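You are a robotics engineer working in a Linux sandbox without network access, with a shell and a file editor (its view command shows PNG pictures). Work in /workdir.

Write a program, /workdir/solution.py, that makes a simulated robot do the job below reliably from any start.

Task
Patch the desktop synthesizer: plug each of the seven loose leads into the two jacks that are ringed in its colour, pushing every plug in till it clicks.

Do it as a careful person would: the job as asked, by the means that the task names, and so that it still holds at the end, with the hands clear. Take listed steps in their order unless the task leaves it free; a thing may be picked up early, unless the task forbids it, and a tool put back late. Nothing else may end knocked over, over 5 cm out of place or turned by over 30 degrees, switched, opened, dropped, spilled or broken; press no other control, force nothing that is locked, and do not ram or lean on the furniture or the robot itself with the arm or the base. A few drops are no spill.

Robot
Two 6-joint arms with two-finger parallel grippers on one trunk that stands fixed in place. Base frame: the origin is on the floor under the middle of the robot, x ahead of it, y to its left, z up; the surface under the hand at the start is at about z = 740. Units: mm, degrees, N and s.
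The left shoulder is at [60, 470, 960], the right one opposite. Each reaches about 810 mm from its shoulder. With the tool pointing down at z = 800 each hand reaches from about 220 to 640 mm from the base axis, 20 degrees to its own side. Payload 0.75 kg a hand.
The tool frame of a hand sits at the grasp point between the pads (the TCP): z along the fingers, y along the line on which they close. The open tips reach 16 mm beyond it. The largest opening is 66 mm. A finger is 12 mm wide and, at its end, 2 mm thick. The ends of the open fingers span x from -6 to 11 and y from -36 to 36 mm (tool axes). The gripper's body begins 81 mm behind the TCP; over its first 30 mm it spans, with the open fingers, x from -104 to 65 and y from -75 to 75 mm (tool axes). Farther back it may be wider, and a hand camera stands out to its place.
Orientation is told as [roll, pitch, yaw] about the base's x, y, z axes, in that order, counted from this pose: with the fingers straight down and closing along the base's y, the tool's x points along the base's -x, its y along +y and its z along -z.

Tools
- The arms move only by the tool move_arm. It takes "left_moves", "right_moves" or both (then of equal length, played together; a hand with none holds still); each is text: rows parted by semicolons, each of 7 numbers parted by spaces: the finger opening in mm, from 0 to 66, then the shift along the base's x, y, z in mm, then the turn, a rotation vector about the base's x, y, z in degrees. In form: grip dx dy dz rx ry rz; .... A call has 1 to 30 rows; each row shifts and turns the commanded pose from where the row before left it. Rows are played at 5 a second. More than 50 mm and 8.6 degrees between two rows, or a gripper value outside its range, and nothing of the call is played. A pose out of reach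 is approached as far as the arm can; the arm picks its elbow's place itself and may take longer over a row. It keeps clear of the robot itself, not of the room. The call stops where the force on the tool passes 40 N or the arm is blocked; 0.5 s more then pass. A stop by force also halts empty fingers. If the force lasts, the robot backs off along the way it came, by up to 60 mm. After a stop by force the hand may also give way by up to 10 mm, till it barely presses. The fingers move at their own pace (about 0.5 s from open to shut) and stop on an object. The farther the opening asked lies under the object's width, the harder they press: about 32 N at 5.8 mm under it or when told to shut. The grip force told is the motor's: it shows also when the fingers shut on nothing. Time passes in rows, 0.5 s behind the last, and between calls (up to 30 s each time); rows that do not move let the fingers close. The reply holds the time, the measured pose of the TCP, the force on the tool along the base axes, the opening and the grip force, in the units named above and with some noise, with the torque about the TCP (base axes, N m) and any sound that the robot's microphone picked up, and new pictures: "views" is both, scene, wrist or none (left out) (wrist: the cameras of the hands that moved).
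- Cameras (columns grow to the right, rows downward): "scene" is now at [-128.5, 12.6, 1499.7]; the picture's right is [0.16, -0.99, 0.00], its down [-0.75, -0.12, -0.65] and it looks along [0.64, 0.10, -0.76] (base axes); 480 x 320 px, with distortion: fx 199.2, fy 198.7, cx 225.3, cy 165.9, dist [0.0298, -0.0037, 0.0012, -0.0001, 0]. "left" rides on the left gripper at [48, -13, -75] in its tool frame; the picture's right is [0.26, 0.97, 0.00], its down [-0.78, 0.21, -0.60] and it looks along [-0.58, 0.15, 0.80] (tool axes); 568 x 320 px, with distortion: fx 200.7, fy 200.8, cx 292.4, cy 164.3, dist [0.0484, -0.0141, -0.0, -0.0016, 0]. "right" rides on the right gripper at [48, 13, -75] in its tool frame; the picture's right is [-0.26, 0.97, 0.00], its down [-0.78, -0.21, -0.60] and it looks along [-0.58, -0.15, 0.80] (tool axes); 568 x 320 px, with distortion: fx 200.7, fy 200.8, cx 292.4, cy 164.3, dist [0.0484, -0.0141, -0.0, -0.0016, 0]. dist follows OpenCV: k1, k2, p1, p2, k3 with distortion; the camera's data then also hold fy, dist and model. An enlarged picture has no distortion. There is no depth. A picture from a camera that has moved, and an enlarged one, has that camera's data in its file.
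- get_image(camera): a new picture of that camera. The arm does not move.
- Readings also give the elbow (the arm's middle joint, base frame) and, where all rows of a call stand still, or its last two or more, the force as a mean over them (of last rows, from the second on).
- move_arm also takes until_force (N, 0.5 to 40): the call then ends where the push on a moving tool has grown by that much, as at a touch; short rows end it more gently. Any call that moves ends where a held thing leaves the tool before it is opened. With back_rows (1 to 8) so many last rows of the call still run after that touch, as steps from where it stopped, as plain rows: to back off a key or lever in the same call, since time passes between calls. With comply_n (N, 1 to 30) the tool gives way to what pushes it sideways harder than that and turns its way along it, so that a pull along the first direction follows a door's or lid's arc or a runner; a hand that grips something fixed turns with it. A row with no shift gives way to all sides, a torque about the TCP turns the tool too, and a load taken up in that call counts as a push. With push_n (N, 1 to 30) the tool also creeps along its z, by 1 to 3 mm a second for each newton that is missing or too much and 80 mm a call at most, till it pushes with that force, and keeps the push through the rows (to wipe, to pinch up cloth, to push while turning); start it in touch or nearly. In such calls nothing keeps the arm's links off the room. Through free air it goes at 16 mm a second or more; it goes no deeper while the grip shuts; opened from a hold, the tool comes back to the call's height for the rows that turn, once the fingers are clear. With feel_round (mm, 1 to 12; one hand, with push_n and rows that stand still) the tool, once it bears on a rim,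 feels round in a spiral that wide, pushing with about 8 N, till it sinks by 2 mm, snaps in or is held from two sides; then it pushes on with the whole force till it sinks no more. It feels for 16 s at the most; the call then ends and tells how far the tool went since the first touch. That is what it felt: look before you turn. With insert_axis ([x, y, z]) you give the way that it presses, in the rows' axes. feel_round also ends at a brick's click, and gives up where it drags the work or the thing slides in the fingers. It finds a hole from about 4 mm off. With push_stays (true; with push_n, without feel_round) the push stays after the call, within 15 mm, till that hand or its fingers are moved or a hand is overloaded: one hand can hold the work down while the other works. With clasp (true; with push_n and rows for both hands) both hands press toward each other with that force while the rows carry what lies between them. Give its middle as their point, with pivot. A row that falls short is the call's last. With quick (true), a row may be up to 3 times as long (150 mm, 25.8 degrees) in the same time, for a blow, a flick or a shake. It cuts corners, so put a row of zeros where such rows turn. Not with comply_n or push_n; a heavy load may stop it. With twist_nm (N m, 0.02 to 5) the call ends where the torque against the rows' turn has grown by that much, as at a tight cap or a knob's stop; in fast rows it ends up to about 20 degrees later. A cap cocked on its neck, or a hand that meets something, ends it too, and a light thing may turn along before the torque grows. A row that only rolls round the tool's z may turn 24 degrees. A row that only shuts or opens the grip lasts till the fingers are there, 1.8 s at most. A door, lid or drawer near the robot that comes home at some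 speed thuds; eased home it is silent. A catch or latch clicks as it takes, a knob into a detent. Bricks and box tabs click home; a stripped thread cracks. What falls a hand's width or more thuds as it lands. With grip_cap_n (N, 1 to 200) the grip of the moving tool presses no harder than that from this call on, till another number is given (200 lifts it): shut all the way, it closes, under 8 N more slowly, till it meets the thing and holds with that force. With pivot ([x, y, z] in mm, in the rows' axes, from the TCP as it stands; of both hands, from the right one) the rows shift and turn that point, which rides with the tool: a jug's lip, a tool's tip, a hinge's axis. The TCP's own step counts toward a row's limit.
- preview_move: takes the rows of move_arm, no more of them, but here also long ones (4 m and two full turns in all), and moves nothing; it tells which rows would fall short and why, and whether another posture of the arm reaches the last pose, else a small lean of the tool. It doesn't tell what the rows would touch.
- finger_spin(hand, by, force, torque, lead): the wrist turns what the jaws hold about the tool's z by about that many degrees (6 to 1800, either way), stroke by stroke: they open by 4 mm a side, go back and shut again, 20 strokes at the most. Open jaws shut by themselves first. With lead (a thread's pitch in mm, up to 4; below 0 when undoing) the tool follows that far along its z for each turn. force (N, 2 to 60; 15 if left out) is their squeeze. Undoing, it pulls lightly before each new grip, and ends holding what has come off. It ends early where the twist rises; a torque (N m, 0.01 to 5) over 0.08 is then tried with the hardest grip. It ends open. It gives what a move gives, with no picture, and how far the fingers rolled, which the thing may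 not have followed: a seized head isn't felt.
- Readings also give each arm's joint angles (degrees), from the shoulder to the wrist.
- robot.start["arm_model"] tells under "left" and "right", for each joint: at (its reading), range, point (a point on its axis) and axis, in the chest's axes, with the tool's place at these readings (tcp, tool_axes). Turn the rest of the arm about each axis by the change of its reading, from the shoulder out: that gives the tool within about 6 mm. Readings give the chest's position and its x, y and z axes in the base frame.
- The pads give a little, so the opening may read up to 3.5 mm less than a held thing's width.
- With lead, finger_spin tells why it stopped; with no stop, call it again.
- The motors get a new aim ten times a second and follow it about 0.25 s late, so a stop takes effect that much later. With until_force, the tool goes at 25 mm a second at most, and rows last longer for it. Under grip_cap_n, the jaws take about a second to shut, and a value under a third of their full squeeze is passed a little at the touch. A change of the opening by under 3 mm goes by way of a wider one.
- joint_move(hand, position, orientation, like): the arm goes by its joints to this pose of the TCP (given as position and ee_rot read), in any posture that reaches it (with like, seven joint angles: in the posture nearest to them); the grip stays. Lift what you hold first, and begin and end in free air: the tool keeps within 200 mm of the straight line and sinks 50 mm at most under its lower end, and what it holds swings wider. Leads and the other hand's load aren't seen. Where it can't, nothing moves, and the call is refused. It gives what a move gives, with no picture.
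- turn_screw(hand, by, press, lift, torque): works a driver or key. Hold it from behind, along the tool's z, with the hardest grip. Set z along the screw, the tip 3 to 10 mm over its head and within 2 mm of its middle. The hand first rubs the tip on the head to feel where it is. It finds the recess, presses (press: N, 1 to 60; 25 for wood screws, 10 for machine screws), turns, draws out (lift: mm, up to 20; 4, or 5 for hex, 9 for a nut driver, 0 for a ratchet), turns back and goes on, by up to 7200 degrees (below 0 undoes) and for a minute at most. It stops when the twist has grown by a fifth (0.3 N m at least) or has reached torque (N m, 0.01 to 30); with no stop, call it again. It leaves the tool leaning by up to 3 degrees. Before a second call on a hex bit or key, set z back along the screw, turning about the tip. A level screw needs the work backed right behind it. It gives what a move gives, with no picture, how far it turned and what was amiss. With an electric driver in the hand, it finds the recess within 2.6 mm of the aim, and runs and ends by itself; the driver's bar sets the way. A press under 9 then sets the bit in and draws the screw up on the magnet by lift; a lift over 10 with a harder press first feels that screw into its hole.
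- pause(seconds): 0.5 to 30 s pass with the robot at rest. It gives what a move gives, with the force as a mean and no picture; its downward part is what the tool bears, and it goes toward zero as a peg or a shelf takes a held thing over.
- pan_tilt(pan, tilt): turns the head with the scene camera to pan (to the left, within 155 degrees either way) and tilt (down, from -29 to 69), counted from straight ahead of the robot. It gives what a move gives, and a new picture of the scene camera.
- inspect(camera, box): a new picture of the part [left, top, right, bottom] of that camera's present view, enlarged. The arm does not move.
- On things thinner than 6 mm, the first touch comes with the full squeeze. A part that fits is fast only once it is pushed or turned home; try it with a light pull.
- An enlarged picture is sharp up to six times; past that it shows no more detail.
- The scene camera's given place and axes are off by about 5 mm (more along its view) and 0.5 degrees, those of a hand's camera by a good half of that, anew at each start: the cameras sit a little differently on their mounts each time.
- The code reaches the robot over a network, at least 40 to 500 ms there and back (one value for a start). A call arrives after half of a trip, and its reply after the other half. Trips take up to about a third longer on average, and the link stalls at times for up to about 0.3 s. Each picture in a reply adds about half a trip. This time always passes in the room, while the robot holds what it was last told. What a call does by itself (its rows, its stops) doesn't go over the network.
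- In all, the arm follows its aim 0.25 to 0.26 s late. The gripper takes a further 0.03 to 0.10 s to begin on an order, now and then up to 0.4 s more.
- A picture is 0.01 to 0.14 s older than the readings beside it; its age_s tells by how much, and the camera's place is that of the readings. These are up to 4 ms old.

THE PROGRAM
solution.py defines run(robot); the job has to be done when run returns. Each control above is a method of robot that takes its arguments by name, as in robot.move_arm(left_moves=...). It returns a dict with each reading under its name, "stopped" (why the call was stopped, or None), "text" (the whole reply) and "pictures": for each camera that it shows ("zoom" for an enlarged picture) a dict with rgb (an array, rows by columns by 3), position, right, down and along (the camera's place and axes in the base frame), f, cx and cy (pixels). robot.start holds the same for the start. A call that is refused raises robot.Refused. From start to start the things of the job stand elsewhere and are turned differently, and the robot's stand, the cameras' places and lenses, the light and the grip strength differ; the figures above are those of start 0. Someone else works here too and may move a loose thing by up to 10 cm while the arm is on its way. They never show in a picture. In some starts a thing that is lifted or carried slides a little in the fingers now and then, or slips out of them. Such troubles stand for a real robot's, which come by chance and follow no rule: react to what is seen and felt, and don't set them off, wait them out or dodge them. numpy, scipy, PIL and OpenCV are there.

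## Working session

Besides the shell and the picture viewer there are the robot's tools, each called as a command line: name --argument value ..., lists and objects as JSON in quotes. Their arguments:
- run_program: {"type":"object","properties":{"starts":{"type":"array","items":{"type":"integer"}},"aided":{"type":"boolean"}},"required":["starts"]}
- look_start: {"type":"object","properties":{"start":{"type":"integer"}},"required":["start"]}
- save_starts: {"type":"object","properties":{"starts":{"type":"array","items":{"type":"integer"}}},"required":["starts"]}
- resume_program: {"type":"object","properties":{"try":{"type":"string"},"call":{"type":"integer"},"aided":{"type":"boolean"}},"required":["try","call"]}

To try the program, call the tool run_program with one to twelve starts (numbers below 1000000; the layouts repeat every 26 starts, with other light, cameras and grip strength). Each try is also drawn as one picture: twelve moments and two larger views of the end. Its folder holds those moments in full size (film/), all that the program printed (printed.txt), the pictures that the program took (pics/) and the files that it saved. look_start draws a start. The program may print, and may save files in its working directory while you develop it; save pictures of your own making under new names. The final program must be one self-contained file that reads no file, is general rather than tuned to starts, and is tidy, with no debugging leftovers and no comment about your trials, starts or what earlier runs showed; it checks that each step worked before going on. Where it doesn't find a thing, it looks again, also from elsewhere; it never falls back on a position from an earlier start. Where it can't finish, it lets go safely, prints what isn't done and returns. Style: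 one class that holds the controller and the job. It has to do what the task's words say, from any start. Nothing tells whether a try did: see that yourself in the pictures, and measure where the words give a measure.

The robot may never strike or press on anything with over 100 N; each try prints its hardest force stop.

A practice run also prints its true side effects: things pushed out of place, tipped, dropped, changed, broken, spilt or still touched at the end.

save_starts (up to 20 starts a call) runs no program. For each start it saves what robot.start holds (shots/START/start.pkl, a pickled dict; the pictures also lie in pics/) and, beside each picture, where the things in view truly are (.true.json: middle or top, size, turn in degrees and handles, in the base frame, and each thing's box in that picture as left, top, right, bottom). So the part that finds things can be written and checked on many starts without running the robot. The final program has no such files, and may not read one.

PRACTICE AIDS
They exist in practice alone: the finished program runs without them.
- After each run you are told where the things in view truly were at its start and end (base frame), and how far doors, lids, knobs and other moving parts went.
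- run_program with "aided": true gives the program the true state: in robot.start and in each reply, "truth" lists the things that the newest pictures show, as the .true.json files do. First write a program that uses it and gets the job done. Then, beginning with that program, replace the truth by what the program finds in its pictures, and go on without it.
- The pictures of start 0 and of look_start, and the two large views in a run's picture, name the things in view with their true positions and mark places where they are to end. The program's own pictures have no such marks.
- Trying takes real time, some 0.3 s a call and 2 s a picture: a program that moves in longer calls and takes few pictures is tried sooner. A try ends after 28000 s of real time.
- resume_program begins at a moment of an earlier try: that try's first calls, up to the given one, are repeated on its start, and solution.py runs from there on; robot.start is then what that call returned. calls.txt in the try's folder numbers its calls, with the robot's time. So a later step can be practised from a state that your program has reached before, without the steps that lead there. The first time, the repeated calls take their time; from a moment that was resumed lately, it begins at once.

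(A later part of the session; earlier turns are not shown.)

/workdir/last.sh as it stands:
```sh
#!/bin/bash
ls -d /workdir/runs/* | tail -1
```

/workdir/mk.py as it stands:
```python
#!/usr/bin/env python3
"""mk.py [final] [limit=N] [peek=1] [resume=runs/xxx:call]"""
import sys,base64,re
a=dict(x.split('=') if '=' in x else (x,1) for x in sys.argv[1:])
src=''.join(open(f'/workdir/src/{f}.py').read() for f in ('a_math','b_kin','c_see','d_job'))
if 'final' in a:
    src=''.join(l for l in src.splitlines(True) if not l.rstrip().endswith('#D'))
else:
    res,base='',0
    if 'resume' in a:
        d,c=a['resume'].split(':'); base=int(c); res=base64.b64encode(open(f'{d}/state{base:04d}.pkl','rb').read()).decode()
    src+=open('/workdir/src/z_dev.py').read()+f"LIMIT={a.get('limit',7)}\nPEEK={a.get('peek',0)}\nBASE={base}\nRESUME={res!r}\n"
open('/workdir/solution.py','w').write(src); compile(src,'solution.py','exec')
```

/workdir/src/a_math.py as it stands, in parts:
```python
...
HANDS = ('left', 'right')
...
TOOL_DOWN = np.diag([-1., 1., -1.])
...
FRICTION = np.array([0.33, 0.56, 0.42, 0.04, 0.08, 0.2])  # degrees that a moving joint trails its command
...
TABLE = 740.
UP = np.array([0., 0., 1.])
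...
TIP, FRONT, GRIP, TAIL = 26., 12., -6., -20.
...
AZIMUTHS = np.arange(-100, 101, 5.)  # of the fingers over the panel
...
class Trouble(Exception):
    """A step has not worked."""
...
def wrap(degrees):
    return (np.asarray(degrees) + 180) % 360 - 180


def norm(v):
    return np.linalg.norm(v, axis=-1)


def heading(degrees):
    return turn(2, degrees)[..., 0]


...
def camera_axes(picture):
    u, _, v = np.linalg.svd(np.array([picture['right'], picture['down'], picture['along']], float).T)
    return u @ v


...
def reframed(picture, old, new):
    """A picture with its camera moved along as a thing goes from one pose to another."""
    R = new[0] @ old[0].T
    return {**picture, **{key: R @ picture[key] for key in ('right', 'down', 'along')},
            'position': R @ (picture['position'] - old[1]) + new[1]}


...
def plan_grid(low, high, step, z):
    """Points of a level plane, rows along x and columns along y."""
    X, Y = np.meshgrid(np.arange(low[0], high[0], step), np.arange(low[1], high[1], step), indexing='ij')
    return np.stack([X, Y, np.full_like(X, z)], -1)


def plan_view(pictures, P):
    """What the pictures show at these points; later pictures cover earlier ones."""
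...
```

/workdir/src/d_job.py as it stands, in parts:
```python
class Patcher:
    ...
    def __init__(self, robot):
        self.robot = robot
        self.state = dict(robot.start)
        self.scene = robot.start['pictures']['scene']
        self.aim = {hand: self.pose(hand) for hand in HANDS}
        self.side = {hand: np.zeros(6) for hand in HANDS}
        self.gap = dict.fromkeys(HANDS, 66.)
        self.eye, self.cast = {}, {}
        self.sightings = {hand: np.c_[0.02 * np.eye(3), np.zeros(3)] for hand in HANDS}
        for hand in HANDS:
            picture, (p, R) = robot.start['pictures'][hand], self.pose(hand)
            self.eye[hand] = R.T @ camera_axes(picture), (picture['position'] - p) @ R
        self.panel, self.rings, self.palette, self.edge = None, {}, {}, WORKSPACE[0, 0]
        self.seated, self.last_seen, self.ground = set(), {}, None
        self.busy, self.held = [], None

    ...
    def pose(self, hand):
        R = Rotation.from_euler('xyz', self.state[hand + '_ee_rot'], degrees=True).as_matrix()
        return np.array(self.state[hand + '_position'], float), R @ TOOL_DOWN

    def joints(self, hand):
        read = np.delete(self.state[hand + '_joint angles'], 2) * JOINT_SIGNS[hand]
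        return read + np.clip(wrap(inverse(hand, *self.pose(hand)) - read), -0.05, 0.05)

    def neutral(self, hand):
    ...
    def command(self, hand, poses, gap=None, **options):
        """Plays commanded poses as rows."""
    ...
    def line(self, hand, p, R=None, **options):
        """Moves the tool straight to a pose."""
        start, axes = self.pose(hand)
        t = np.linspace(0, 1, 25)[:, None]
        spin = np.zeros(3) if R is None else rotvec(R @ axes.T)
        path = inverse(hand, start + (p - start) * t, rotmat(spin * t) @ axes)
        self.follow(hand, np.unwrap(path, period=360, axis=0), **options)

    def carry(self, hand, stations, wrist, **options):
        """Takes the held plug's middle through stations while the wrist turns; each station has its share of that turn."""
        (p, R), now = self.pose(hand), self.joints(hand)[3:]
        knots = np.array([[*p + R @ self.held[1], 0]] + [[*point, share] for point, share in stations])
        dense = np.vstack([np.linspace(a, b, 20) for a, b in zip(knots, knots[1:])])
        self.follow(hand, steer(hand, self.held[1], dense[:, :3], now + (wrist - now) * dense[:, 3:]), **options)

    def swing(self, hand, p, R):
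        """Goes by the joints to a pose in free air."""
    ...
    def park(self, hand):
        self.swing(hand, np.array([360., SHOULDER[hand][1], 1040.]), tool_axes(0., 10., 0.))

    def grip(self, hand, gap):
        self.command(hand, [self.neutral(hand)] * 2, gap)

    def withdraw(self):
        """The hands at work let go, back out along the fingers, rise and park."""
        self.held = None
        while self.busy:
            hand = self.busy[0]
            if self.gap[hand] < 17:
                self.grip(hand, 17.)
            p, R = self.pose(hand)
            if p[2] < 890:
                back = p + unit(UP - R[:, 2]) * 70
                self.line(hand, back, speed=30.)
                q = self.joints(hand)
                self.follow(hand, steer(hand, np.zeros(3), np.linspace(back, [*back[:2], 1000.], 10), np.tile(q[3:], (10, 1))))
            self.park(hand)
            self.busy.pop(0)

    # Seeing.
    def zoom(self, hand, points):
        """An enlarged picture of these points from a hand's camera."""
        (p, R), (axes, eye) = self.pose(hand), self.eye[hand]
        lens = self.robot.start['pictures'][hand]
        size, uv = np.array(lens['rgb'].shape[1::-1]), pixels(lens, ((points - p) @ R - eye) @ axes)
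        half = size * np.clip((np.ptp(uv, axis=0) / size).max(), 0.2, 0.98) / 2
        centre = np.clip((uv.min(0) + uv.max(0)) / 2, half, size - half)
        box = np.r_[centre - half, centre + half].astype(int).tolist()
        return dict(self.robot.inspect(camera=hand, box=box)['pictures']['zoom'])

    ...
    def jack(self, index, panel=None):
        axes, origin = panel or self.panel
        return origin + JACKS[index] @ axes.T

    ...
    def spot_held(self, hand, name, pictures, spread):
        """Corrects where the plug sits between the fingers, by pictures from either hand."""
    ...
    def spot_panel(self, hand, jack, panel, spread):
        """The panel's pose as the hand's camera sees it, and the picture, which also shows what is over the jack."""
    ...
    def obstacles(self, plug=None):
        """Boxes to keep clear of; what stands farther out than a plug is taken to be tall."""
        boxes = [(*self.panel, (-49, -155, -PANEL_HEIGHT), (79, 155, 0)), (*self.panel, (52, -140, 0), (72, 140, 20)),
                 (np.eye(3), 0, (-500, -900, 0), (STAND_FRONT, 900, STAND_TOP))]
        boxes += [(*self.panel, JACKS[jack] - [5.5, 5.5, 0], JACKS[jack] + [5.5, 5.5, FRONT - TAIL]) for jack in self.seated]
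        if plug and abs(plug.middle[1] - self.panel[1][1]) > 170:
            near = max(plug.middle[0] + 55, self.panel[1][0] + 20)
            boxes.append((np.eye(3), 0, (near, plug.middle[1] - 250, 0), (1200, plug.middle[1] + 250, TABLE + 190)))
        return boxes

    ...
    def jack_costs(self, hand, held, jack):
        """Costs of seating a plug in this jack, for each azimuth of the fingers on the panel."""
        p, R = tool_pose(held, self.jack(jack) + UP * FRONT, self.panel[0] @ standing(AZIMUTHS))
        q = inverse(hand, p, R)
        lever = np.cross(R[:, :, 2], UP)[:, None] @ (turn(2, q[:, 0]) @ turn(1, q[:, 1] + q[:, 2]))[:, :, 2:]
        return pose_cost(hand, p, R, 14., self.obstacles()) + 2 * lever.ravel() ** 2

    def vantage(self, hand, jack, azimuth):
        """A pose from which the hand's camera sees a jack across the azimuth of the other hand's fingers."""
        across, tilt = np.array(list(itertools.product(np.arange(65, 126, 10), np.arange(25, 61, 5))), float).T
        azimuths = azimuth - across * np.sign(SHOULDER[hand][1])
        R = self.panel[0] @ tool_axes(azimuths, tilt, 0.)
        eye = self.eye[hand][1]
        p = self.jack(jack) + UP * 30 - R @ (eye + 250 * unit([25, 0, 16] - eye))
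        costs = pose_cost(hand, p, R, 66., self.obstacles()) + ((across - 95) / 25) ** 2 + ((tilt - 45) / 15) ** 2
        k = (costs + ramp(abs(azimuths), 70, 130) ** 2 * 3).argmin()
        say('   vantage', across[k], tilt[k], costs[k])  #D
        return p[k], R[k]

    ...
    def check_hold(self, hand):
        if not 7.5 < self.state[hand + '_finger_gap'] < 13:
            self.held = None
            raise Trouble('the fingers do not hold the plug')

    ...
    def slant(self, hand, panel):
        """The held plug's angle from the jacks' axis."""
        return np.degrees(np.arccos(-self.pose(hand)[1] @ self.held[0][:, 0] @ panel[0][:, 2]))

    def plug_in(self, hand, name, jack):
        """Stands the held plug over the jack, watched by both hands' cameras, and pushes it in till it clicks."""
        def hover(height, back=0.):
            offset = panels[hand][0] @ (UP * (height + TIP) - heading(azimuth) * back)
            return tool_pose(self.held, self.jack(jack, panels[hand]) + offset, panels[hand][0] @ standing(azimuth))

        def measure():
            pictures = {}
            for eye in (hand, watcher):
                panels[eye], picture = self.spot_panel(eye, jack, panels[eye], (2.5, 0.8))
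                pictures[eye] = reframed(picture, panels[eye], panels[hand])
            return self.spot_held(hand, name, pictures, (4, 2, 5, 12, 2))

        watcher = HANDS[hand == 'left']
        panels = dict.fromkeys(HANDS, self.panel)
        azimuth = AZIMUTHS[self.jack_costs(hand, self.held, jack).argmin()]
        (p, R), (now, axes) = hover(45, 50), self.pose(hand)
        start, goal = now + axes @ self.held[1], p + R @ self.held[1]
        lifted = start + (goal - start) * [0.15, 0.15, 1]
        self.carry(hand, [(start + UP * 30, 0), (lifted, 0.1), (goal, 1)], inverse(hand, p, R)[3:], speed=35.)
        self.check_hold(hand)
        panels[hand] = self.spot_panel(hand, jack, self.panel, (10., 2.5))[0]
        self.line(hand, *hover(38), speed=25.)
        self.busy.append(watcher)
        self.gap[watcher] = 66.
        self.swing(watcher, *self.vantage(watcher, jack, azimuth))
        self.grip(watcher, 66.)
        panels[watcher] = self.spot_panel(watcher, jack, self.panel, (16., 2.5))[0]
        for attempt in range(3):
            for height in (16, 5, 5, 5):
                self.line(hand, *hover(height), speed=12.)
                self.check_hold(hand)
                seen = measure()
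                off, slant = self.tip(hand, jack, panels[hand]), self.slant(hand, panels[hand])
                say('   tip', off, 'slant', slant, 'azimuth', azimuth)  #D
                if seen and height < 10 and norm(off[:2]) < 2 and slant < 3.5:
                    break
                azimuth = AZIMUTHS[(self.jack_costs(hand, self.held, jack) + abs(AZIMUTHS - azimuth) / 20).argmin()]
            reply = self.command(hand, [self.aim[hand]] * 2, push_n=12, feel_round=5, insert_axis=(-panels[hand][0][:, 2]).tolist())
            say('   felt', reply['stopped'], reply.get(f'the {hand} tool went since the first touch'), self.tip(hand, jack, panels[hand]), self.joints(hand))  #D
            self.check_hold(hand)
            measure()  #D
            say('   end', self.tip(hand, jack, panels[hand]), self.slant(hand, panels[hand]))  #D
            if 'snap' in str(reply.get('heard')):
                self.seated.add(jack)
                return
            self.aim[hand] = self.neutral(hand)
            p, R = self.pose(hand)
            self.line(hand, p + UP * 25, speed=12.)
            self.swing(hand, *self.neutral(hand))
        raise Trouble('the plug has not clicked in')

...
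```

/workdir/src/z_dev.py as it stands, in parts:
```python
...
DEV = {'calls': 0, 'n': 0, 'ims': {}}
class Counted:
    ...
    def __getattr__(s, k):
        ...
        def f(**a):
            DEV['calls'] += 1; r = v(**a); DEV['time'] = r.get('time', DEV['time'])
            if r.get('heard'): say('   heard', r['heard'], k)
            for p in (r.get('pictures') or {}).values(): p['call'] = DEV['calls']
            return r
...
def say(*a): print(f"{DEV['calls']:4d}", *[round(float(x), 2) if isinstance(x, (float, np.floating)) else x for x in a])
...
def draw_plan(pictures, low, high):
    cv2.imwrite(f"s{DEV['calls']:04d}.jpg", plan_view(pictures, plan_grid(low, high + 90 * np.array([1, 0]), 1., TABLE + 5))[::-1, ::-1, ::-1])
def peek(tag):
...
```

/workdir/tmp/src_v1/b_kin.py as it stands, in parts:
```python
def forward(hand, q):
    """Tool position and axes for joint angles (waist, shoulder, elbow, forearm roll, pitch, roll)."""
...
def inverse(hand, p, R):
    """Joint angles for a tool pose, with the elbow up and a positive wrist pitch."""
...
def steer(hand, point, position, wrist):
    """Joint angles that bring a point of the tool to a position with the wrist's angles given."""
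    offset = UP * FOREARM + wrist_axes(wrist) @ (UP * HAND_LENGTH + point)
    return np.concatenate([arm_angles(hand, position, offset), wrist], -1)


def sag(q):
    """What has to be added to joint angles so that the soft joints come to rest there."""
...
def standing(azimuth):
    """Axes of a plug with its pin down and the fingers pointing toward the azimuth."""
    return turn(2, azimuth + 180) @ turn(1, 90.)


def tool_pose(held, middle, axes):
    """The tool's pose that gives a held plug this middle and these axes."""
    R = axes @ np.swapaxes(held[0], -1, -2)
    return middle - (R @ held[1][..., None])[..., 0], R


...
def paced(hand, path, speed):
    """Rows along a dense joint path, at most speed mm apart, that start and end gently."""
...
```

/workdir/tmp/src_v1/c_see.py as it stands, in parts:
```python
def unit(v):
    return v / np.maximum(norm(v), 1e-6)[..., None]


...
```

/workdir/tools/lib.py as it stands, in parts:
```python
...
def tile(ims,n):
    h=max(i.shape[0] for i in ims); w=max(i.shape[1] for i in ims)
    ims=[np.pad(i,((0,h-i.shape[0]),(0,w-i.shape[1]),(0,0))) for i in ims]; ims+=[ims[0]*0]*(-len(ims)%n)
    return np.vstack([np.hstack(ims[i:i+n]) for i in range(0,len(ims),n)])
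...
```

```bash
cd /workdir && cat $(./last.sh)/out.txt
```

```text
l m 6.5 [-42.  25. 103.] [-0.01  0.28  0.32  0.05 -0.23  0.15]
l p 7.7 [-42.  25. 103.] [-0.02  0.31  0.35  0.05 -0.24  0.15]
l p 8.8 [-42.  25. 103.] [-0.01  0.31  0.43  0.05 -0.25  0.15]
l p 9.9 [-42.  25. 103.] [-0.04  0.35  0.36 -0.01 -0.15  0.15]
l p 11.5 [-42.  25. 103.] [-0.02  0.38  0.45  0.05 -0.23  0.15]
l p 14.2 [-42.  25. 103.] [ 0.02  0.4   0.51  0.05 -0.25  0.15]
l p 18.8 [-42.  25. 103.] [ 0.05  0.44  0.5  -0.01 -0.16  0.15]
l m 20.0 [-45.  22. 100.] [ 0.28  1.85  1.15  0.16 -0.05 -0.08]
l p 21.1 [-45.  22. 100.] [ 0.25  1.83  1.11  0.25 -0.05 -0.15]
l p 22.3 [-45.  22. 100.] [ 0.23  1.82  1.04  0.25 -0.05 -0.15]
l p 23.4 [-45.  22. 100.] [ 0.24  1.79  0.96  0.15 -0.08 -0.07]
l p 25.0 [-45.  22. 100.] [ 0.21  1.75  0.91  0.25 -0.06 -0.15]
l p 27.7 [-45.  22. 100.] [ 0.22  1.73  0.86  0.25 -0.06 -0.15]
l p 32.3 [-45.  22. 100.] [ 0.2   1.65  0.77  0.21 -0.09 -0.15]
l m 33.6 [-42.  25.  97.] [-0.39  0.41  1.12  0.   -0.04 -0.31]
l p 34.7 [-42.  25.  97.] [-0.38  0.44  1.09  0.24 -0.05 -0.45]
l p 35.9 [-42.  25.  97.] [-0.4   0.45  1.05  0.22  0.05 -0.45]
l m 36.7 [-41.8  25.2  96.8] [-0.36  0.25  1.25  0.15 -0.02 -0.45]
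l p 37.8 [-41.8  25.2  96.8] [-0.34  0.29  1.18  0.15 -0.01 -0.45]
l p 39.0 [-41.8  25.2  96.8] [-0.34  0.31  1.16  0.13 -0.05 -0.45]
l m 39.8 [-41.6  25.4  96.6] [-0.34  0.35  1.15  0.14 -0.15 -0.34]
l p 40.9 [-41.6  25.4  96.6] [-0.35  0.45  1.05  0.15 -0.13 -0.35]
l p 42.0 [-41.6  25.4  96.6] [-0.33  0.45  1.05  0.15 -0.14 -0.35]
l m 42.9 [-42.1  24.9  97.1] [ 0.18  0.95  0.55  0.45 -0.05 -0.65]
l p 44.0 [-42.1  24.9  97.1] [ 0.17  0.95  0.55  0.45 -0.05 -0.75]
l p 45.1 [-42.1  24.9  97.1] [ 0.17  0.95  0.55  0.45 -0.05 -0.75]
l m 46.0 [-42.6  24.4  97.6] [ 0.4   1.45  0.65  0.85 -0.35 -0.75]
l p 47.1 [-42.6  24.4  97.6] [ 0.39  1.41  0.71  0.85 -0.35 -0.75]
l p 48.2 [-42.6  24.4  97.6] [ 0.38  1.39  0.75  0.85 -0.34 -0.75]
l m 49.1 [-43.1  23.9  98.1] [ 0.38  1.74  0.47  0.43 -0.14 -0.75]
l p 50.2 [-43.1  23.9  98.1] [ 0.38  1.71  0.53  0.45 -0.15 -0.75]
l p 51.3 [-43.1  23.9  98.1] [ 0.35  1.67  0.55  0.44 -0.15 -0.73]
l m 52.1 [-43.6  23.4  98.6] [ 0.47  1.8   0.23  0.05 -0.11 -0.05]
l p 53.3 [-43.6  23.4  98.6] [ 0.41  1.78  0.38  0.25 -0.12 -0.25]
l p 54.4 [-43.6  23.4  98.6] [ 0.39  1.74  0.41  0.25 -0.1  -0.25]
l m 55.2 [-42.1  24.9  97.1] [-0.22  0.3   1.05 -0.75 -0.05  0.55]
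l p 56.4 [-42.1  24.9  97.1] [-0.15  0.31  1.02 -0.75 -0.05  0.55]
l p 57.5 [-42.1  24.9  97.1] [-0.15  0.32  0.98 -0.78 -0.05  0.58]
l m 58.3 [-40.6  26.4  95.6] [-0.01  0.32  1.31 -0.45 -0.25  0.55]
l m 59.2 [-40.9  26.1  95.9] [ 0.29  0.68  0.85 -0.55 -0.15  0.55]
l p 60.3 [-40.9  26.1  95.9] [ 0.29  0.69  0.82 -0.55 -0.13  0.55]
l p 61.4 [-40.9  26.1  95.9] [ 0.31  0.68  0.81 -0.56 -0.13  0.55]
l p 64.0 [-40.9  26.1  95.9] [ 0.28  0.69  0.75 -0.55 -0.15  0.45]
r m 69.0 [ 48.  25. 103.] [-0.31  0.58  0.12 -0.45 -0.05  0.45]
r p 70.2 [ 48.  25. 103.] [-0.27  0.61  0.15 -0.55 -0.03  0.45]
r p 71.3 [ 48.  25. 103.] [-0.28  0.61  0.18 -0.55 -0.02  0.45]
r p 72.4 [ 48.  25. 103.] [-0.27  0.64  0.21 -0.55 -0.01  0.45]
r p 74.0 [ 48.  25. 103.] [-0.27  0.61  0.55 -0.55 -0.35  0.55]
r p 76.7 [ 48.  25. 103.] [-0.25  0.65  0.55 -0.55 -0.31  0.55]
r p 81.3 [ 48.  25. 103.] [-0.26  0.65  0.65 -0.55 -0.44  0.55]
r m 82.5 [ 45.  22. 100.] [-0.03  1.72  0.84  1.05  0.05 -1.15]
r p 83.7 [ 45.  22. 100.] [-0.08  1.71  0.8   1.25  0.05 -1.25]
r p 84.8 [ 45.  22. 100.] [-0.1   1.69  0.75  1.29  0.05 -1.25]
r p 85.9 [ 45.  22. 100.] [-0.09  1.66  0.73  1.25  0.05 -1.25]
r p 87.5 [ 45.  22. 100.] [-0.08  1.62  0.73  1.25  0.05 -1.25]
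r p 90.2 [ 45.  22. 100.] [-0.1   1.56  0.63  1.25  0.06 -1.25]
r p 94.8 [ 45.  22. 100.] [-0.16  1.5   0.54  1.25 -0.04 -1.25]
r m 96.0 [48. 25. 97.] [-0.28  0.49  0.75  0.65  0.17 -0.65]
r p 97.2 [48. 25. 97.] [-0.25  0.62  0.55  0.75  0.25 -0.65]
r p 98.3 [48. 25. 97.] [-0.26  0.64  0.46  0.75  0.25 -0.65]
r m 99.1 [48.2 25.2 96.8] [-0.39  0.55  0.71  0.72  0.25 -0.56]
r p 100.2 [48.2 25.2 96.8] [-0.35  0.56  0.72  0.65  0.25 -0.55]
r p 101.4 [48.2 25.2 96.8] [-0.35  0.59  0.65  0.65  0.25 -0.55]
r m 102.2 [48.4 25.4 96.6] [-0.35  0.51  0.83 -0.25 -0.02  0.35]
r p 103.3 [48.4 25.4 96.6] [-0.31  0.55  0.75 -0.35  0.05  0.55]
r p 104.5 [48.4 25.4 96.6] [-0.31  0.55  0.75 -0.35  0.05  0.55]
r m 105.3 [47.9 24.9 97.1] [ 0.19  1.04  0.29 -0.25  0.19  0.35]
r p 106.4 [47.9 24.9 97.1] [ 0.21  1.05  0.27 -0.25  0.31  0.35]
r p 107.5 [47.9 24.9 97.1] [ 0.21  1.05  0.28 -0.25  0.3   0.35]
r m 108.4 [47.4 24.4 97.6] [ 0.21  1.49  0.15  0.55 -0.05 -0.55]
r p 109.5 [47.4 24.4 97.6] [ 0.19  1.48  0.15  0.65 -0.05 -0.55]
r p 110.6 [47.4 24.4 97.6] [ 0.16  1.46  0.2   0.68 -0.05 -0.57]
r m 111.5 [46.9 23.9 98.1] [ 0.39  1.71  0.05  0.6   0.18 -0.55]
r p 112.6 [46.9 23.9 98.1] [ 0.37  1.65  0.05  0.55  0.15 -0.55]
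r p 113.7 [46.9 23.9 98.1] [ 0.35  1.65  0.08  0.55  0.15 -0.55]
r m 114.7 [46.4 23.4 98.6] [ 0.25  1.71 -0.04  0.9   0.23 -0.85]
r p 115.8 [46.4 23.4 98.6] [ 0.25  1.65  0.01  0.85  0.3  -0.85]
r p 116.9 [46.4 23.4 98.6] [ 0.23  1.61  0.05  0.85  0.29 -0.85]
r m 117.7 [47.9 24.9 97.1] [-0.04  0.26  0.85  0.65  0.45 -0.55]
r p 118.9 [47.9 24.9 97.1] [ 0.02  0.36  0.7   0.85  0.57 -0.65]
r p 120.0 [47.9 24.9 97.1] [ 0.03  0.39  0.64  0.85  0.6  -0.65]
r m 120.8 [49.4 26.4 95.6] [-0.16  0.41  0.85  0.55  0.31 -0.25]
r m 121.7 [49.1 26.1 95.9] [ 0.15  0.75  0.48  0.85  0.26 -0.75]
r p 122.8 [49.1 26.1 95.9] [ 0.15  0.75  0.47  0.85  0.26 -0.75]
r p 123.9 [49.1 26.1 95.9] [ 0.11  0.75  0.45  0.85  0.25 -0.75]
r p 126.5 [49.1 26.1 95.9] [ 0.09  0.75  0.45  0.95  0.15 -0.75]
```

```bash
cd /workdir && cat > tools/ed.py <<'EOF'
import re
class F:
    def __init__(s, name): s.p=f'/workdir/src/{name}.py'; s.t=open(s.p).read()
    def sub(s, old, new, count=1):
        assert old in s.t, old[:80]
        s.t=s.t.replace(old,new,count) if count else s.t.replace(old,new)
    def method(s, name, text):
        m=re.search(r'    def %s\(.*?(?=\n    def |\n    # [A-Z][a-z ]*\.\n\n|\n\ndef run)'%name, s.t, re.S); assert m, name
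        s.t=s.t[:m.start()]+text.strip('\n')+'\n'+s.t[m.end():] if text else s.t[:m.start()]+s.t[m.end()+1:]
    def func(s, name, text):
        m=re.search(r'^def %s\(.*?(?=\n\ndef |\Z)'%name, s.t, re.S|re.M); assert m, name
        s.t=s.t[:m.start()]+text.strip('\n')+'\n'+s.t[m.end():] if text else s.t[:m.start()]+s.t[m.end()+2:]
    def save(s): open(s.p,'w').write(s.t)
EOF
python3 - <<'EOF'
exec(open('/workdir/tools/ed.py').read())
D=F('d_job')
D.sub("""        self.state = dict(robot.start)
""","""        self.state, self.poses = {}, {}
        self.take(robot.start)
""")
D.sub("self.aim = {hand: self.pose(hand) for hand in HANDS}","self.aim = dict(self.poses)")
D.sub("self.side = {hand: np.zeros(6) for hand in HANDS}","self.side, self.lag = ({hand: np.zeros(6) for hand in HANDS} for _ in range(2))")
D.method('call','''
    def take(self, reply):
        self.state.update(reply)
        for hand in HANDS:
            if hand + '_position' in reply:
                R = Rotation.from_euler('xyz', reply[hand + '_ee_rot'], degrees=True).as_matrix()
                self.poses[hand] = np.array(reply[hand + '_position'], float), R @ TOOL_DOWN
        return reply

    def call(self, tool, **arguments):
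        return self.take(getattr(self.robot, tool)(**arguments))
''')
D.method('pose','')
D.t=re.sub(r'self\.pose\((\w+)\)',r'self.poses[\1]',D.t)
D.method('joints','''
    def joints(self, hand):
        return inverse(hand, *self.poses[hand])
''')
D.method('follow','''
    def follow(self, hand, path, gap=None, speed=45., still=0, trim=0.):
        """Follows a joint path, making up for the joints' sag and friction."""
        poses, last = [], path[0]
        for q in paced(hand, path, speed):
            moving = abs(q - last) > 0.03
            self.side[hand], last = np.where(moving, np.sign(q - last), self.side[hand]), np.where(moving, q, last)
            poses.append(forward(hand, q + sag(q) + self.side[hand] * FRICTION + trim))
        reply = self.command(hand, poses + poses[-1:] * still, gap)
        say('    miss', self.poses[hand][0] - forward(hand, path[-1])[0], self.joints(hand))  #D
        return reply

    def trim(self, hand):
        """By how much more than foreseen the joints trail their command; true while the hand is free."""
        q = self.joints(hand)
        return np.clip(wrap(inverse(hand, *self.aim[hand]) - q - sag(q) - self.side[hand] * FRICTION), -TRIM, TRIM)
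''')
D.sub("        self.follow(hand, np.unwrap(path","        return self.follow(hand, np.unwrap(path")
D.sub("self.side, self.lag = ({hand: np.zeros(6) for hand in HANDS} for _ in range(2))","self.side = {hand: np.zeros(6) for hand in HANDS}")
D.sub("        return dict(self.robot.inspect(camera=hand, box=box)['pictures']['zoom'])","""        picture = dict(self.call('inspect', camera=hand, box=box)['pictures']['zoom'])
        R = camera_axes(picture) @ axes.T
        self.poses[hand] = picture['position'] - R @ eye, R
        return picture""")
D.method('withdraw','''
    def withdraw(self):
        """The hands at work let go, back out along the fingers, rise and park."""
        self.held = None
        while self.busy:
            hand = self.busy[0]
            if self.gap[hand] < 17:
                self.grip(hand, 17.)
            (p, R), wrist = self.poses[hand], self.joints(hand)[3:]
            if p[2] < 890:
                back = p + unit(UP - R[:, 2]) * 60
                path = np.vstack([np.linspace(p, back, 10), np.linspace(back, [*back[:2], 980.], 10)])
                self.follow(hand, steer(hand, np.zeros(3), path, np.tile(wrist, (20, 1))), speed=35.)
            self.park(hand)
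            self.busy.pop(0)
''')
D.sub("((across - 95) / 25) ** 2","((across - 110) / 25) ** 2")
D.sub("np.arange(65, 126, 10)","np.arange(70, 131, 10)")
D.method('plug_in','''
    def plug_in(self, hand, name, jack):
        """Stands the held plug over the jack, watched by both hands' cameras, and pushes it in till it clicks."""
        def hover(height, back=0.):
            offset = panels[hand][0] @ (UP * (height + TIP) - heading(azimuth) * back)
            return tool_pose(self.held, self.jack(jack, panels[hand]) + offset, panels[hand][0] @ standing(azimuth))

        def measure():
            pictures = {}
            for eye in (watcher, hand):
                panels[eye], pictures[eye] = self.spot_panel(eye, jack, panels[eye], (2.5, 0.8))
            pictures[watcher] = reframed(pictures[watcher], panels[watcher], panels[hand])
            return self.spot_held(hand, name, pictures, (4, 2, 5, 12, 2))

        def tip():
            return self.tip(hand, jack, panels[hand])

        watcher = HANDS[hand == 'left']
        panels = dict.fromkeys(HANDS, self.panel)
        azimuth = AZIMUTHS[self.jack_costs(hand, self.held, jack).argmin()]
        (p, R), (now, axes) = hover(45, 50), self.poses[hand]
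        start, goal = now + axes @ self.held[1], p + R @ self.held[1]
        lifted = start + (goal - start) * [0.15, 0.15, 1]
        self.carry(hand, [(start + UP * 30, 0), (lifted, 0.1), (goal, 1)], inverse(hand, p, R)[3:], speed=35.)
        self.check_hold(hand)
        panels[hand] = self.spot_panel(hand, jack, self.panel, (10., 2.5))[0]
        self.line(hand, *hover(38), speed=25.)
        self.busy.append(watcher)
        self.swing(watcher, *self.vantage(watcher, jack, azimuth))
        panels[watcher] = self.spot_panel(watcher, jack, self.panel, (16., 2.5))[0]
        trim = self.trim(hand)
        for height in (16, *[4] * 8):
            self.line(hand, *hover(height), speed=12., trim=trim)
            self.check_hold(hand)
            seen, trim = measure(), self.trim(hand)
            say('   tip', tip(), 'slant', self.slant(hand, panels[hand]), 'azimuth', azimuth, 'trim', trim)  #D
            if not seen or height > 10 or norm(tip()[:2]) > 3 or self.slant(hand, panels[hand]) > 3:
                azimuth = AZIMUTHS[(self.jack_costs(hand, self.held, jack) + abs(AZIMUTHS - azimuth) / 20).argmin()]
                continue
            for _ in range(3):
                if norm(tip()[:2]) > 0.9:
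                    self.line(hand, *hover(2.5), trim=trim)
                    trim = self.trim(hand)
                    say('   fine', tip())  #D
            self.line(hand, *hover(-7), speed=4., trim=trim)
            say('   probe', tip(), self.state[hand + '_ft_force'])  #D
            if tip()[2] < -4.5:
                for depth in (22, 28, 34):
                    reply = self.line(hand, *hover(-depth), speed=5., trim=trim)
                    say('   push', tip(), self.slant(hand, panels[hand]), self.state[hand + '_ft_force'])  #D
                    if 'snap' in str(reply.get('heard')):
                        self.seated.add(jack)
                        return
                    if tip()[2] > -8:
                        break
            measure()  #D
            say('   end', tip(), self.slant(hand, panels[hand]))  #D
        raise Trouble('the plug has not clicked in')
''')
D.save()
A=F('a_math'); A.sub("STAND_FRONT,","TRIM = np.array([0.6, 0.8, 0.8, 3., 1., 3.])  # and by how much that may vary\nSTAND_FRONT,"); A.save()
Z=F('z_dev'); Z.sub("cv2.imwrite(f\"s{DEV['calls']:04d}.jpg\", plan_view(pictures, plan_grid(low, high + 90 * np.array([1, 0]), 1., TABLE + 5))[::-1, ::-1, ::-1])","cv2.imwrite(f\"s{DEV['calls']:04d}.jpg\", plan_view(pictures, plan_grid(low, high + 90 * np.array([1, 0]), 1., TABLE + 5))[::-1, ::-1, ::-1].astype(np.uint8))")
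Z.sub("            if r.get('heard')","            if k not in DEV: DEV[k] = 1; say('keys', k, list(r)[:8])\n            if r.get('heard')"); Z.save()
EOF
grep -n "def spot_held" -A 8 src/d_job.py | cut -c1-200; ./mk.py limit=2
```

```text
270:    def spot_held(self, hand, name, pictures, spread):
271-        """Corrects where the plug sits between the fingers, by pictures from either hand."""
272-        p, R = self.poses[hand]
273-        views = [(picture, lead_map(picture['rgb'], self.colours(eye), name)[..., 0],
274-                  finger_mask(picture, self.fingers(hand, 3)[:1] if eye == hand else self.fingers(hand, 5)))
275-                 for eye, picture in pictures.items()]
276-        note('held', **{['picture', 'side'][k]: picture for k, picture in enumerate(pictures.values())}, hand=hand, name=name, pose=(p, R), held=self.held, spread=spread, gap=self.state[hand + '_f
277-        axes, middle, agreement = fit_plug(views, R @ self.held[0], p + R @ self.held[1], spread)
278-        say('   held', ((middle - p) @ R - self.held[1]) @ self.held[0], rotvec(self.held[0].T @ R.T @ axes), 'agree', (agreement * 100).round(), 'now', (middle - p) @ R, 'angle', np.degrees(np.ar
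```

run_program --starts '[0,3,5,7]'

```text
start 0: the program ran to its end; ended at 426 s after 403 calls; force stops 0; side effects: none; picture: runs/021_start0/film.png
truly, at the start (base frame, mm): red jack plug middle [489.0, -483.0, 745.0], turned -162.0 degrees; red jack plug middle [479.0, -442.0, 745.0], turned -123.0 degrees; yellow bay lead middle [266.0, 320.0, 727.0]; yellow jack plug middle [347.0, 301.0, 745.0], turned -32.0 degrees; yellow jack plug middle [330.0, 264.0, 745.0], turned 157.0 degrees; green bay lead middle [554.0, -202.0, 743.0]; green jack plug middle [482.0, -256.0, 745.0], turned -172.0 degrees; green jack plug middle [466.0, -219.0, 745.0], turned -166.0 degrees; blue bay lead middle [296.0, -128.0, 744.0]; blue jack plug middle [310.0, -40.0, 745.0], turned 30.0 degrees; blue jack plug middle [347.0, -54.0, 745.0], turned 44.0 degrees; purple bay lead middle [440.0, 190.0, 743.0]; purple jack plug middle [510.0, 245.0, 745.0], turned 2.0 degrees; purple jack plug middle [527.0, 209.0, 745.0], turned 14.0 degrees; orange bay lead middle [300.0, 429.0, 749.0]; orange jack plug middle [386.0, 405.0, 745.0], turned -62.0 degrees
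truly, at the end (base frame, mm): red bay lead middle [565.0, -430.0, 743.0]; red jack plug middle [489.0, -483.0, 745.0], turned -162.0 degrees; red jack plug middle [479.0, -442.0, 745.0], turned -123.0 degrees; yellow bay lead middle [266.0, 320.0, 727.0]; yellow jack plug middle [347.0, 301.0, 745.0], turned -32.0 degrees; yellow jack plug middle [330.0, 264.0, 745.0], turned 157.0 degrees; green bay lead middle [426.0, 93.0, 802.0]; green jack plug middle [447.0, 115.0, 789.0], turned 23.0 degrees; green jack plug middle [382.0, 7.0, 746.0], turned 158.0 degrees; blue bay lead middle [497.0, -5.0, 819.0]; blue jack plug middle [446.0, 27.0, 792.0], turned 64.0 degrees; purple bay lead middle [440.0, 190.0, 743.0]; purple jack plug middle [510.0, 245.0, 745.0], turned 2.0 degrees; purple jack plug middle [527.0, 209.0, 745.0], turned 14.0 degrees; orange bay lead middle [300.0, 429.0, 749.0]; orange jack plug middle [386.0, 405.0, 745.0], turned -62.0 degrees
blue lead: the plug has not clicked in
blue lead: the plug is not where it was seen
blue lead: no loose plug is to be seen
blue lead: no loose plug is to be seen
green lead: the plug has not clicked in
green lead: the plug has not clicked in
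green lead: the plug has not clicked in
 401 == end t=425.9 real=918 seated=[3]

start 3: the program ran to its end; ended at 385 s after 450 calls; force stops 3, the hardest at 41 N; side effects: none; picture: runs/021_start3/film.png
truly, at the start (base frame, mm): red bay lead middle [535.0, -437.0, 743.0]; red jack plug middle [444.0, -434.0, 746.0], turned -15.0 degrees; red jack plug middle [456.0, -392.0, 745.0], turned 151.0 degrees; yellow bay lead middle [310.0, 345.0, 750.0]; yellow jack plug middle [400.0, 345.0, 745.0], turned -46.0 degrees; yellow jack plug middle [391.0, 306.0, 745.0], turned -43.0 degrees; green bay lead middle [536.0, -307.0, 750.0]; green jack plug middle [449.0, -328.0, 745.0], turned 148.0 degrees; green jack plug middle [449.0, -288.0, 745.0], turned 150.0 degrees; blue bay lead middle [294.0, 31.0, 744.0]; blue jack plug middle [330.0, 113.0, 745.0], turned 16.0 degrees; blue jack plug middle [362.0, 90.0, 745.0], turned 29.0 degrees; purple bay lead middle [370.0, 207.0, 743.0]; purple jack plug middle [457.0, 228.0, 745.0], turned -21.0 degrees; purple jack plug middle [458.0, 188.0, 745.0], turned -9.0 degrees; orange bay lead middle [291.0, 458.0, 745.0]
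truly, at the end (base frame, mm): red bay lead middle [535.0, -437.0, 743.0]; red jack plug middle [444.0, -434.0, 746.0], turned -15.0 degrees; red jack plug middle [456.0, -392.0, 745.0], turned 151.0 degrees; yellow bay lead middle [310.0, 345.0, 750.0]; yellow jack plug middle [400.0, 345.0, 745.0], turned -46.0 degrees; yellow jack plug middle [391.0, 306.0, 745.0], turned -43.0 degrees; green bay lead middle [344.0, 31.0, 747.0]; green jack plug middle [363.0, 141.0, 748.0], turned -23.0 degrees; green jack plug middle [357.0, -95.0, 748.0], turned 62.0 degrees; blue bay lead middle [406.0, -5.0, 780.0]; blue jack plug middle [432.0, 27.0, 803.0], turned -45.0 degrees; blue jack plug middle [382.0, 84.0, 745.0], turned -159.0 degrees; purple bay lead middle [370.0, 207.0, 743.0]; purple jack plug middle [457.0, 228.0, 745.0], turned -22.0 degrees; purple jack plug middle [458.0, 188.0, 745.0], turned -9.0 degrees; orange bay lead middle [291.0, 458.0, 745.0]
blue lead: the plug has not clicked in
blue lead: stopped in row 3 (right hand): the force on the tool passed its limit at 41 N (the readings are fro
blue lead: stopped in row 2 (right hand): the force on the tool passed its limit at 40 N (the readings are fro
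blue lead: stopped in row 1 (right hand): the force on the tool passed its limit at 41 N (the readings are fro
blue lead: the plug is not where it was seen
blue lead: the plug is not where it was seen
green lead: the plug has not clicked in
green lead: the plug has not clicked in
 446 == end t=384.9 real=876 seated=[]

start 5: the program ran to its end; ended at 421 s after 367 calls; force stops 2, the hardest at 48 N; side effects: none; picture: runs/021_start5/film.png
truly, at the start (base frame, mm): red bay lead middle [388.0, -447.0, 744.0]; red jack plug middle [312.0, -495.0, 745.0], turned 162.0 degrees; red jack plug middle [299.0, -457.0, 745.0], turned 176.0 degrees; yellow bay lead middle [404.0, 297.0, 751.0]; yellow jack plug middle [486.0, 332.0, 745.0], turned -22.0 degrees; yellow jack plug middle [492.0, 293.0, 745.0], turned -41.0 degrees; green bay lead middle [485.0, -210.0, 750.0]; green jack plug middle [415.0, -266.0, 745.0], turned 173.0 degrees; green jack plug middle [398.0, -230.0, 745.0], turned 174.0 degrees; blue bay lead middle [296.0, -73.0, 744.0]; blue jack plug middle [256.0, 7.0, 745.0], turned 66.0 degrees; blue jack plug middle [295.0, 17.0, 745.0], turned 79.0 degrees; purple bay lead middle [263.0, 182.0, 743.0]; purple jack plug middle [347.0, 213.0, 745.0], turned -6.0 degrees; purple jack plug middle [353.0, 174.0, 745.0], turned 4.0 degrees; orange bay lead middle [338.0, 253.0, 748.0]
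truly, at the end (base frame, mm): red bay lead middle [388.0, -447.0, 744.0]; red jack plug middle [312.0, -495.0, 745.0], turned 162.0 degrees; red jack plug middle [299.0, -457.0, 745.0], turned 176.0 degrees; yellow bay lead middle [404.0, 297.0, 751.0]; yellow jack plug middle [486.0, 332.0, 745.0], turned -22.0 degrees; yellow jack plug middle [492.0, 293.0, 745.0], turned -41.0 degrees; green bay lead middle [343.0, 15.0, 800.0]; green jack plug middle [367.0, -44.0, 792.0], turned 117.0 degrees; blue bay lead middle [344.0, 14.0, 782.0]; blue jack plug middle [233.0, 8.0, 746.0], turned 67.0 degrees; blue jack plug middle [389.0, 4.0, 787.0], turned 142.0 degrees; purple bay lead middle [263.0, 182.0, 743.0]; purple jack plug middle [347.0, 213.0, 745.0], turned -6.0 degrees; purple jack plug middle [353.0, 174.0, 745.0], turned 4.0 degrees; orange bay lead middle [338.0, 253.0, 748.0]; orange jack plug middle [421.0, 289.0, 745.0], turned -81.0 degrees
blue lead: stopped in row 2 (right hand): the force on the tool passed its limit at 40 N (the readings are fro
blue lead: the plug has not clicked in
blue lead: the rings do not show clearly
blue lead: stopped in row 2 (right hand): the force on the tool passed its limit at 48 N (the readings are fro
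blue lead: the plug has not clicked in
 365 == end t=419.9 real=914 seated=[1, 5]

start 7: the program ran to its end; ended at 462 s after 451 calls; force stops 1, the hardest at 40 N; side effects: none; picture: runs/021_start7/film.png
truly, at the start (base frame, mm): red bay lead middle [432.0, -573.0, 744.0]; red jack plug middle [342.0, -564.0, 745.0], turned 125.0 degrees; red jack plug middle [355.0, -526.0, 745.0], turned 138.0 degrees; yellow bay lead middle [457.0, 243.0, 749.0]; yellow jack plug middle [546.0, 254.0, 745.0], turned -13.0 degrees; green bay lead middle [518.0, -340.0, 750.0]; green jack plug middle [438.0, -381.0, 745.0], turned 161.0 degrees; green jack plug middle [429.0, -342.0, 745.0], turned 162.0 degrees; blue bay lead middle [324.0, -134.0, 744.0]; blue jack plug middle [305.0, -47.0, 745.0], turned 51.0 degrees; blue jack plug middle [345.0, -47.0, 745.0], turned 65.0 degrees; purple bay lead middle [358.0, 207.0, 743.0]; purple jack plug middle [439.0, 170.0, 745.0], turned -60.0 degrees; purple jack plug middle [416.0, 138.0, 745.0], turned -46.0 degrees; orange bay lead middle [342.0, 303.0, 751.0]; orange jack plug middle [412.0, 358.0, 745.0], turned -2.0 degrees
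truly, at the end (base frame, mm): red bay lead middle [432.0, -573.0, 744.0]; red jack plug middle [342.0, -564.0, 745.0], turned 125.0 degrees; red jack plug middle [355.0, -526.0, 745.0], turned 138.0 degrees; yellow bay lead middle [457.0, 243.0, 749.0]; yellow jack plug middle [546.0, 254.0, 745.0], turned -13.0 degrees; green bay lead middle [415.0, -79.0, 804.0]; green jack plug middle [417.0, -149.0, 792.0], turned 104.0 degrees; green jack plug middle [416.0, -32.0, 787.0], turned -51.0 degrees; blue bay lead middle [457.0, -137.0, 804.0]; blue jack plug middle [412.0, -90.0, 792.0], turned -13.0 degrees; blue jack plug middle [472.0, -149.0, 788.0], turned -21.0 degrees; purple bay lead middle [358.0, 207.0, 743.0]; purple jack plug middle [439.0, 170.0, 745.0], turned -60.0 degrees; purple jack plug middle [416.0, 138.0, 745.0], turned -46.0 degrees; orange bay lead middle [342.0, 303.0, 751.0]; orange jack plug middle [412.0, 358.0, 745.0], turned -2.0 degrees
blue lead: the plug has not clicked in
blue lead: no loose plug is to be seen
blue lead: no loose plug is to be seen
blue lead: no loose plug is to be seen
green lead: stopped in row 2 (right hand): the force on the tool passed its limit at 40 N (the readings are fr
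green lead: the plug has not clicked in
green lead: the plug has not clicked in
 449 == end t=461.3 real=1075 seated=[3, 5]
```

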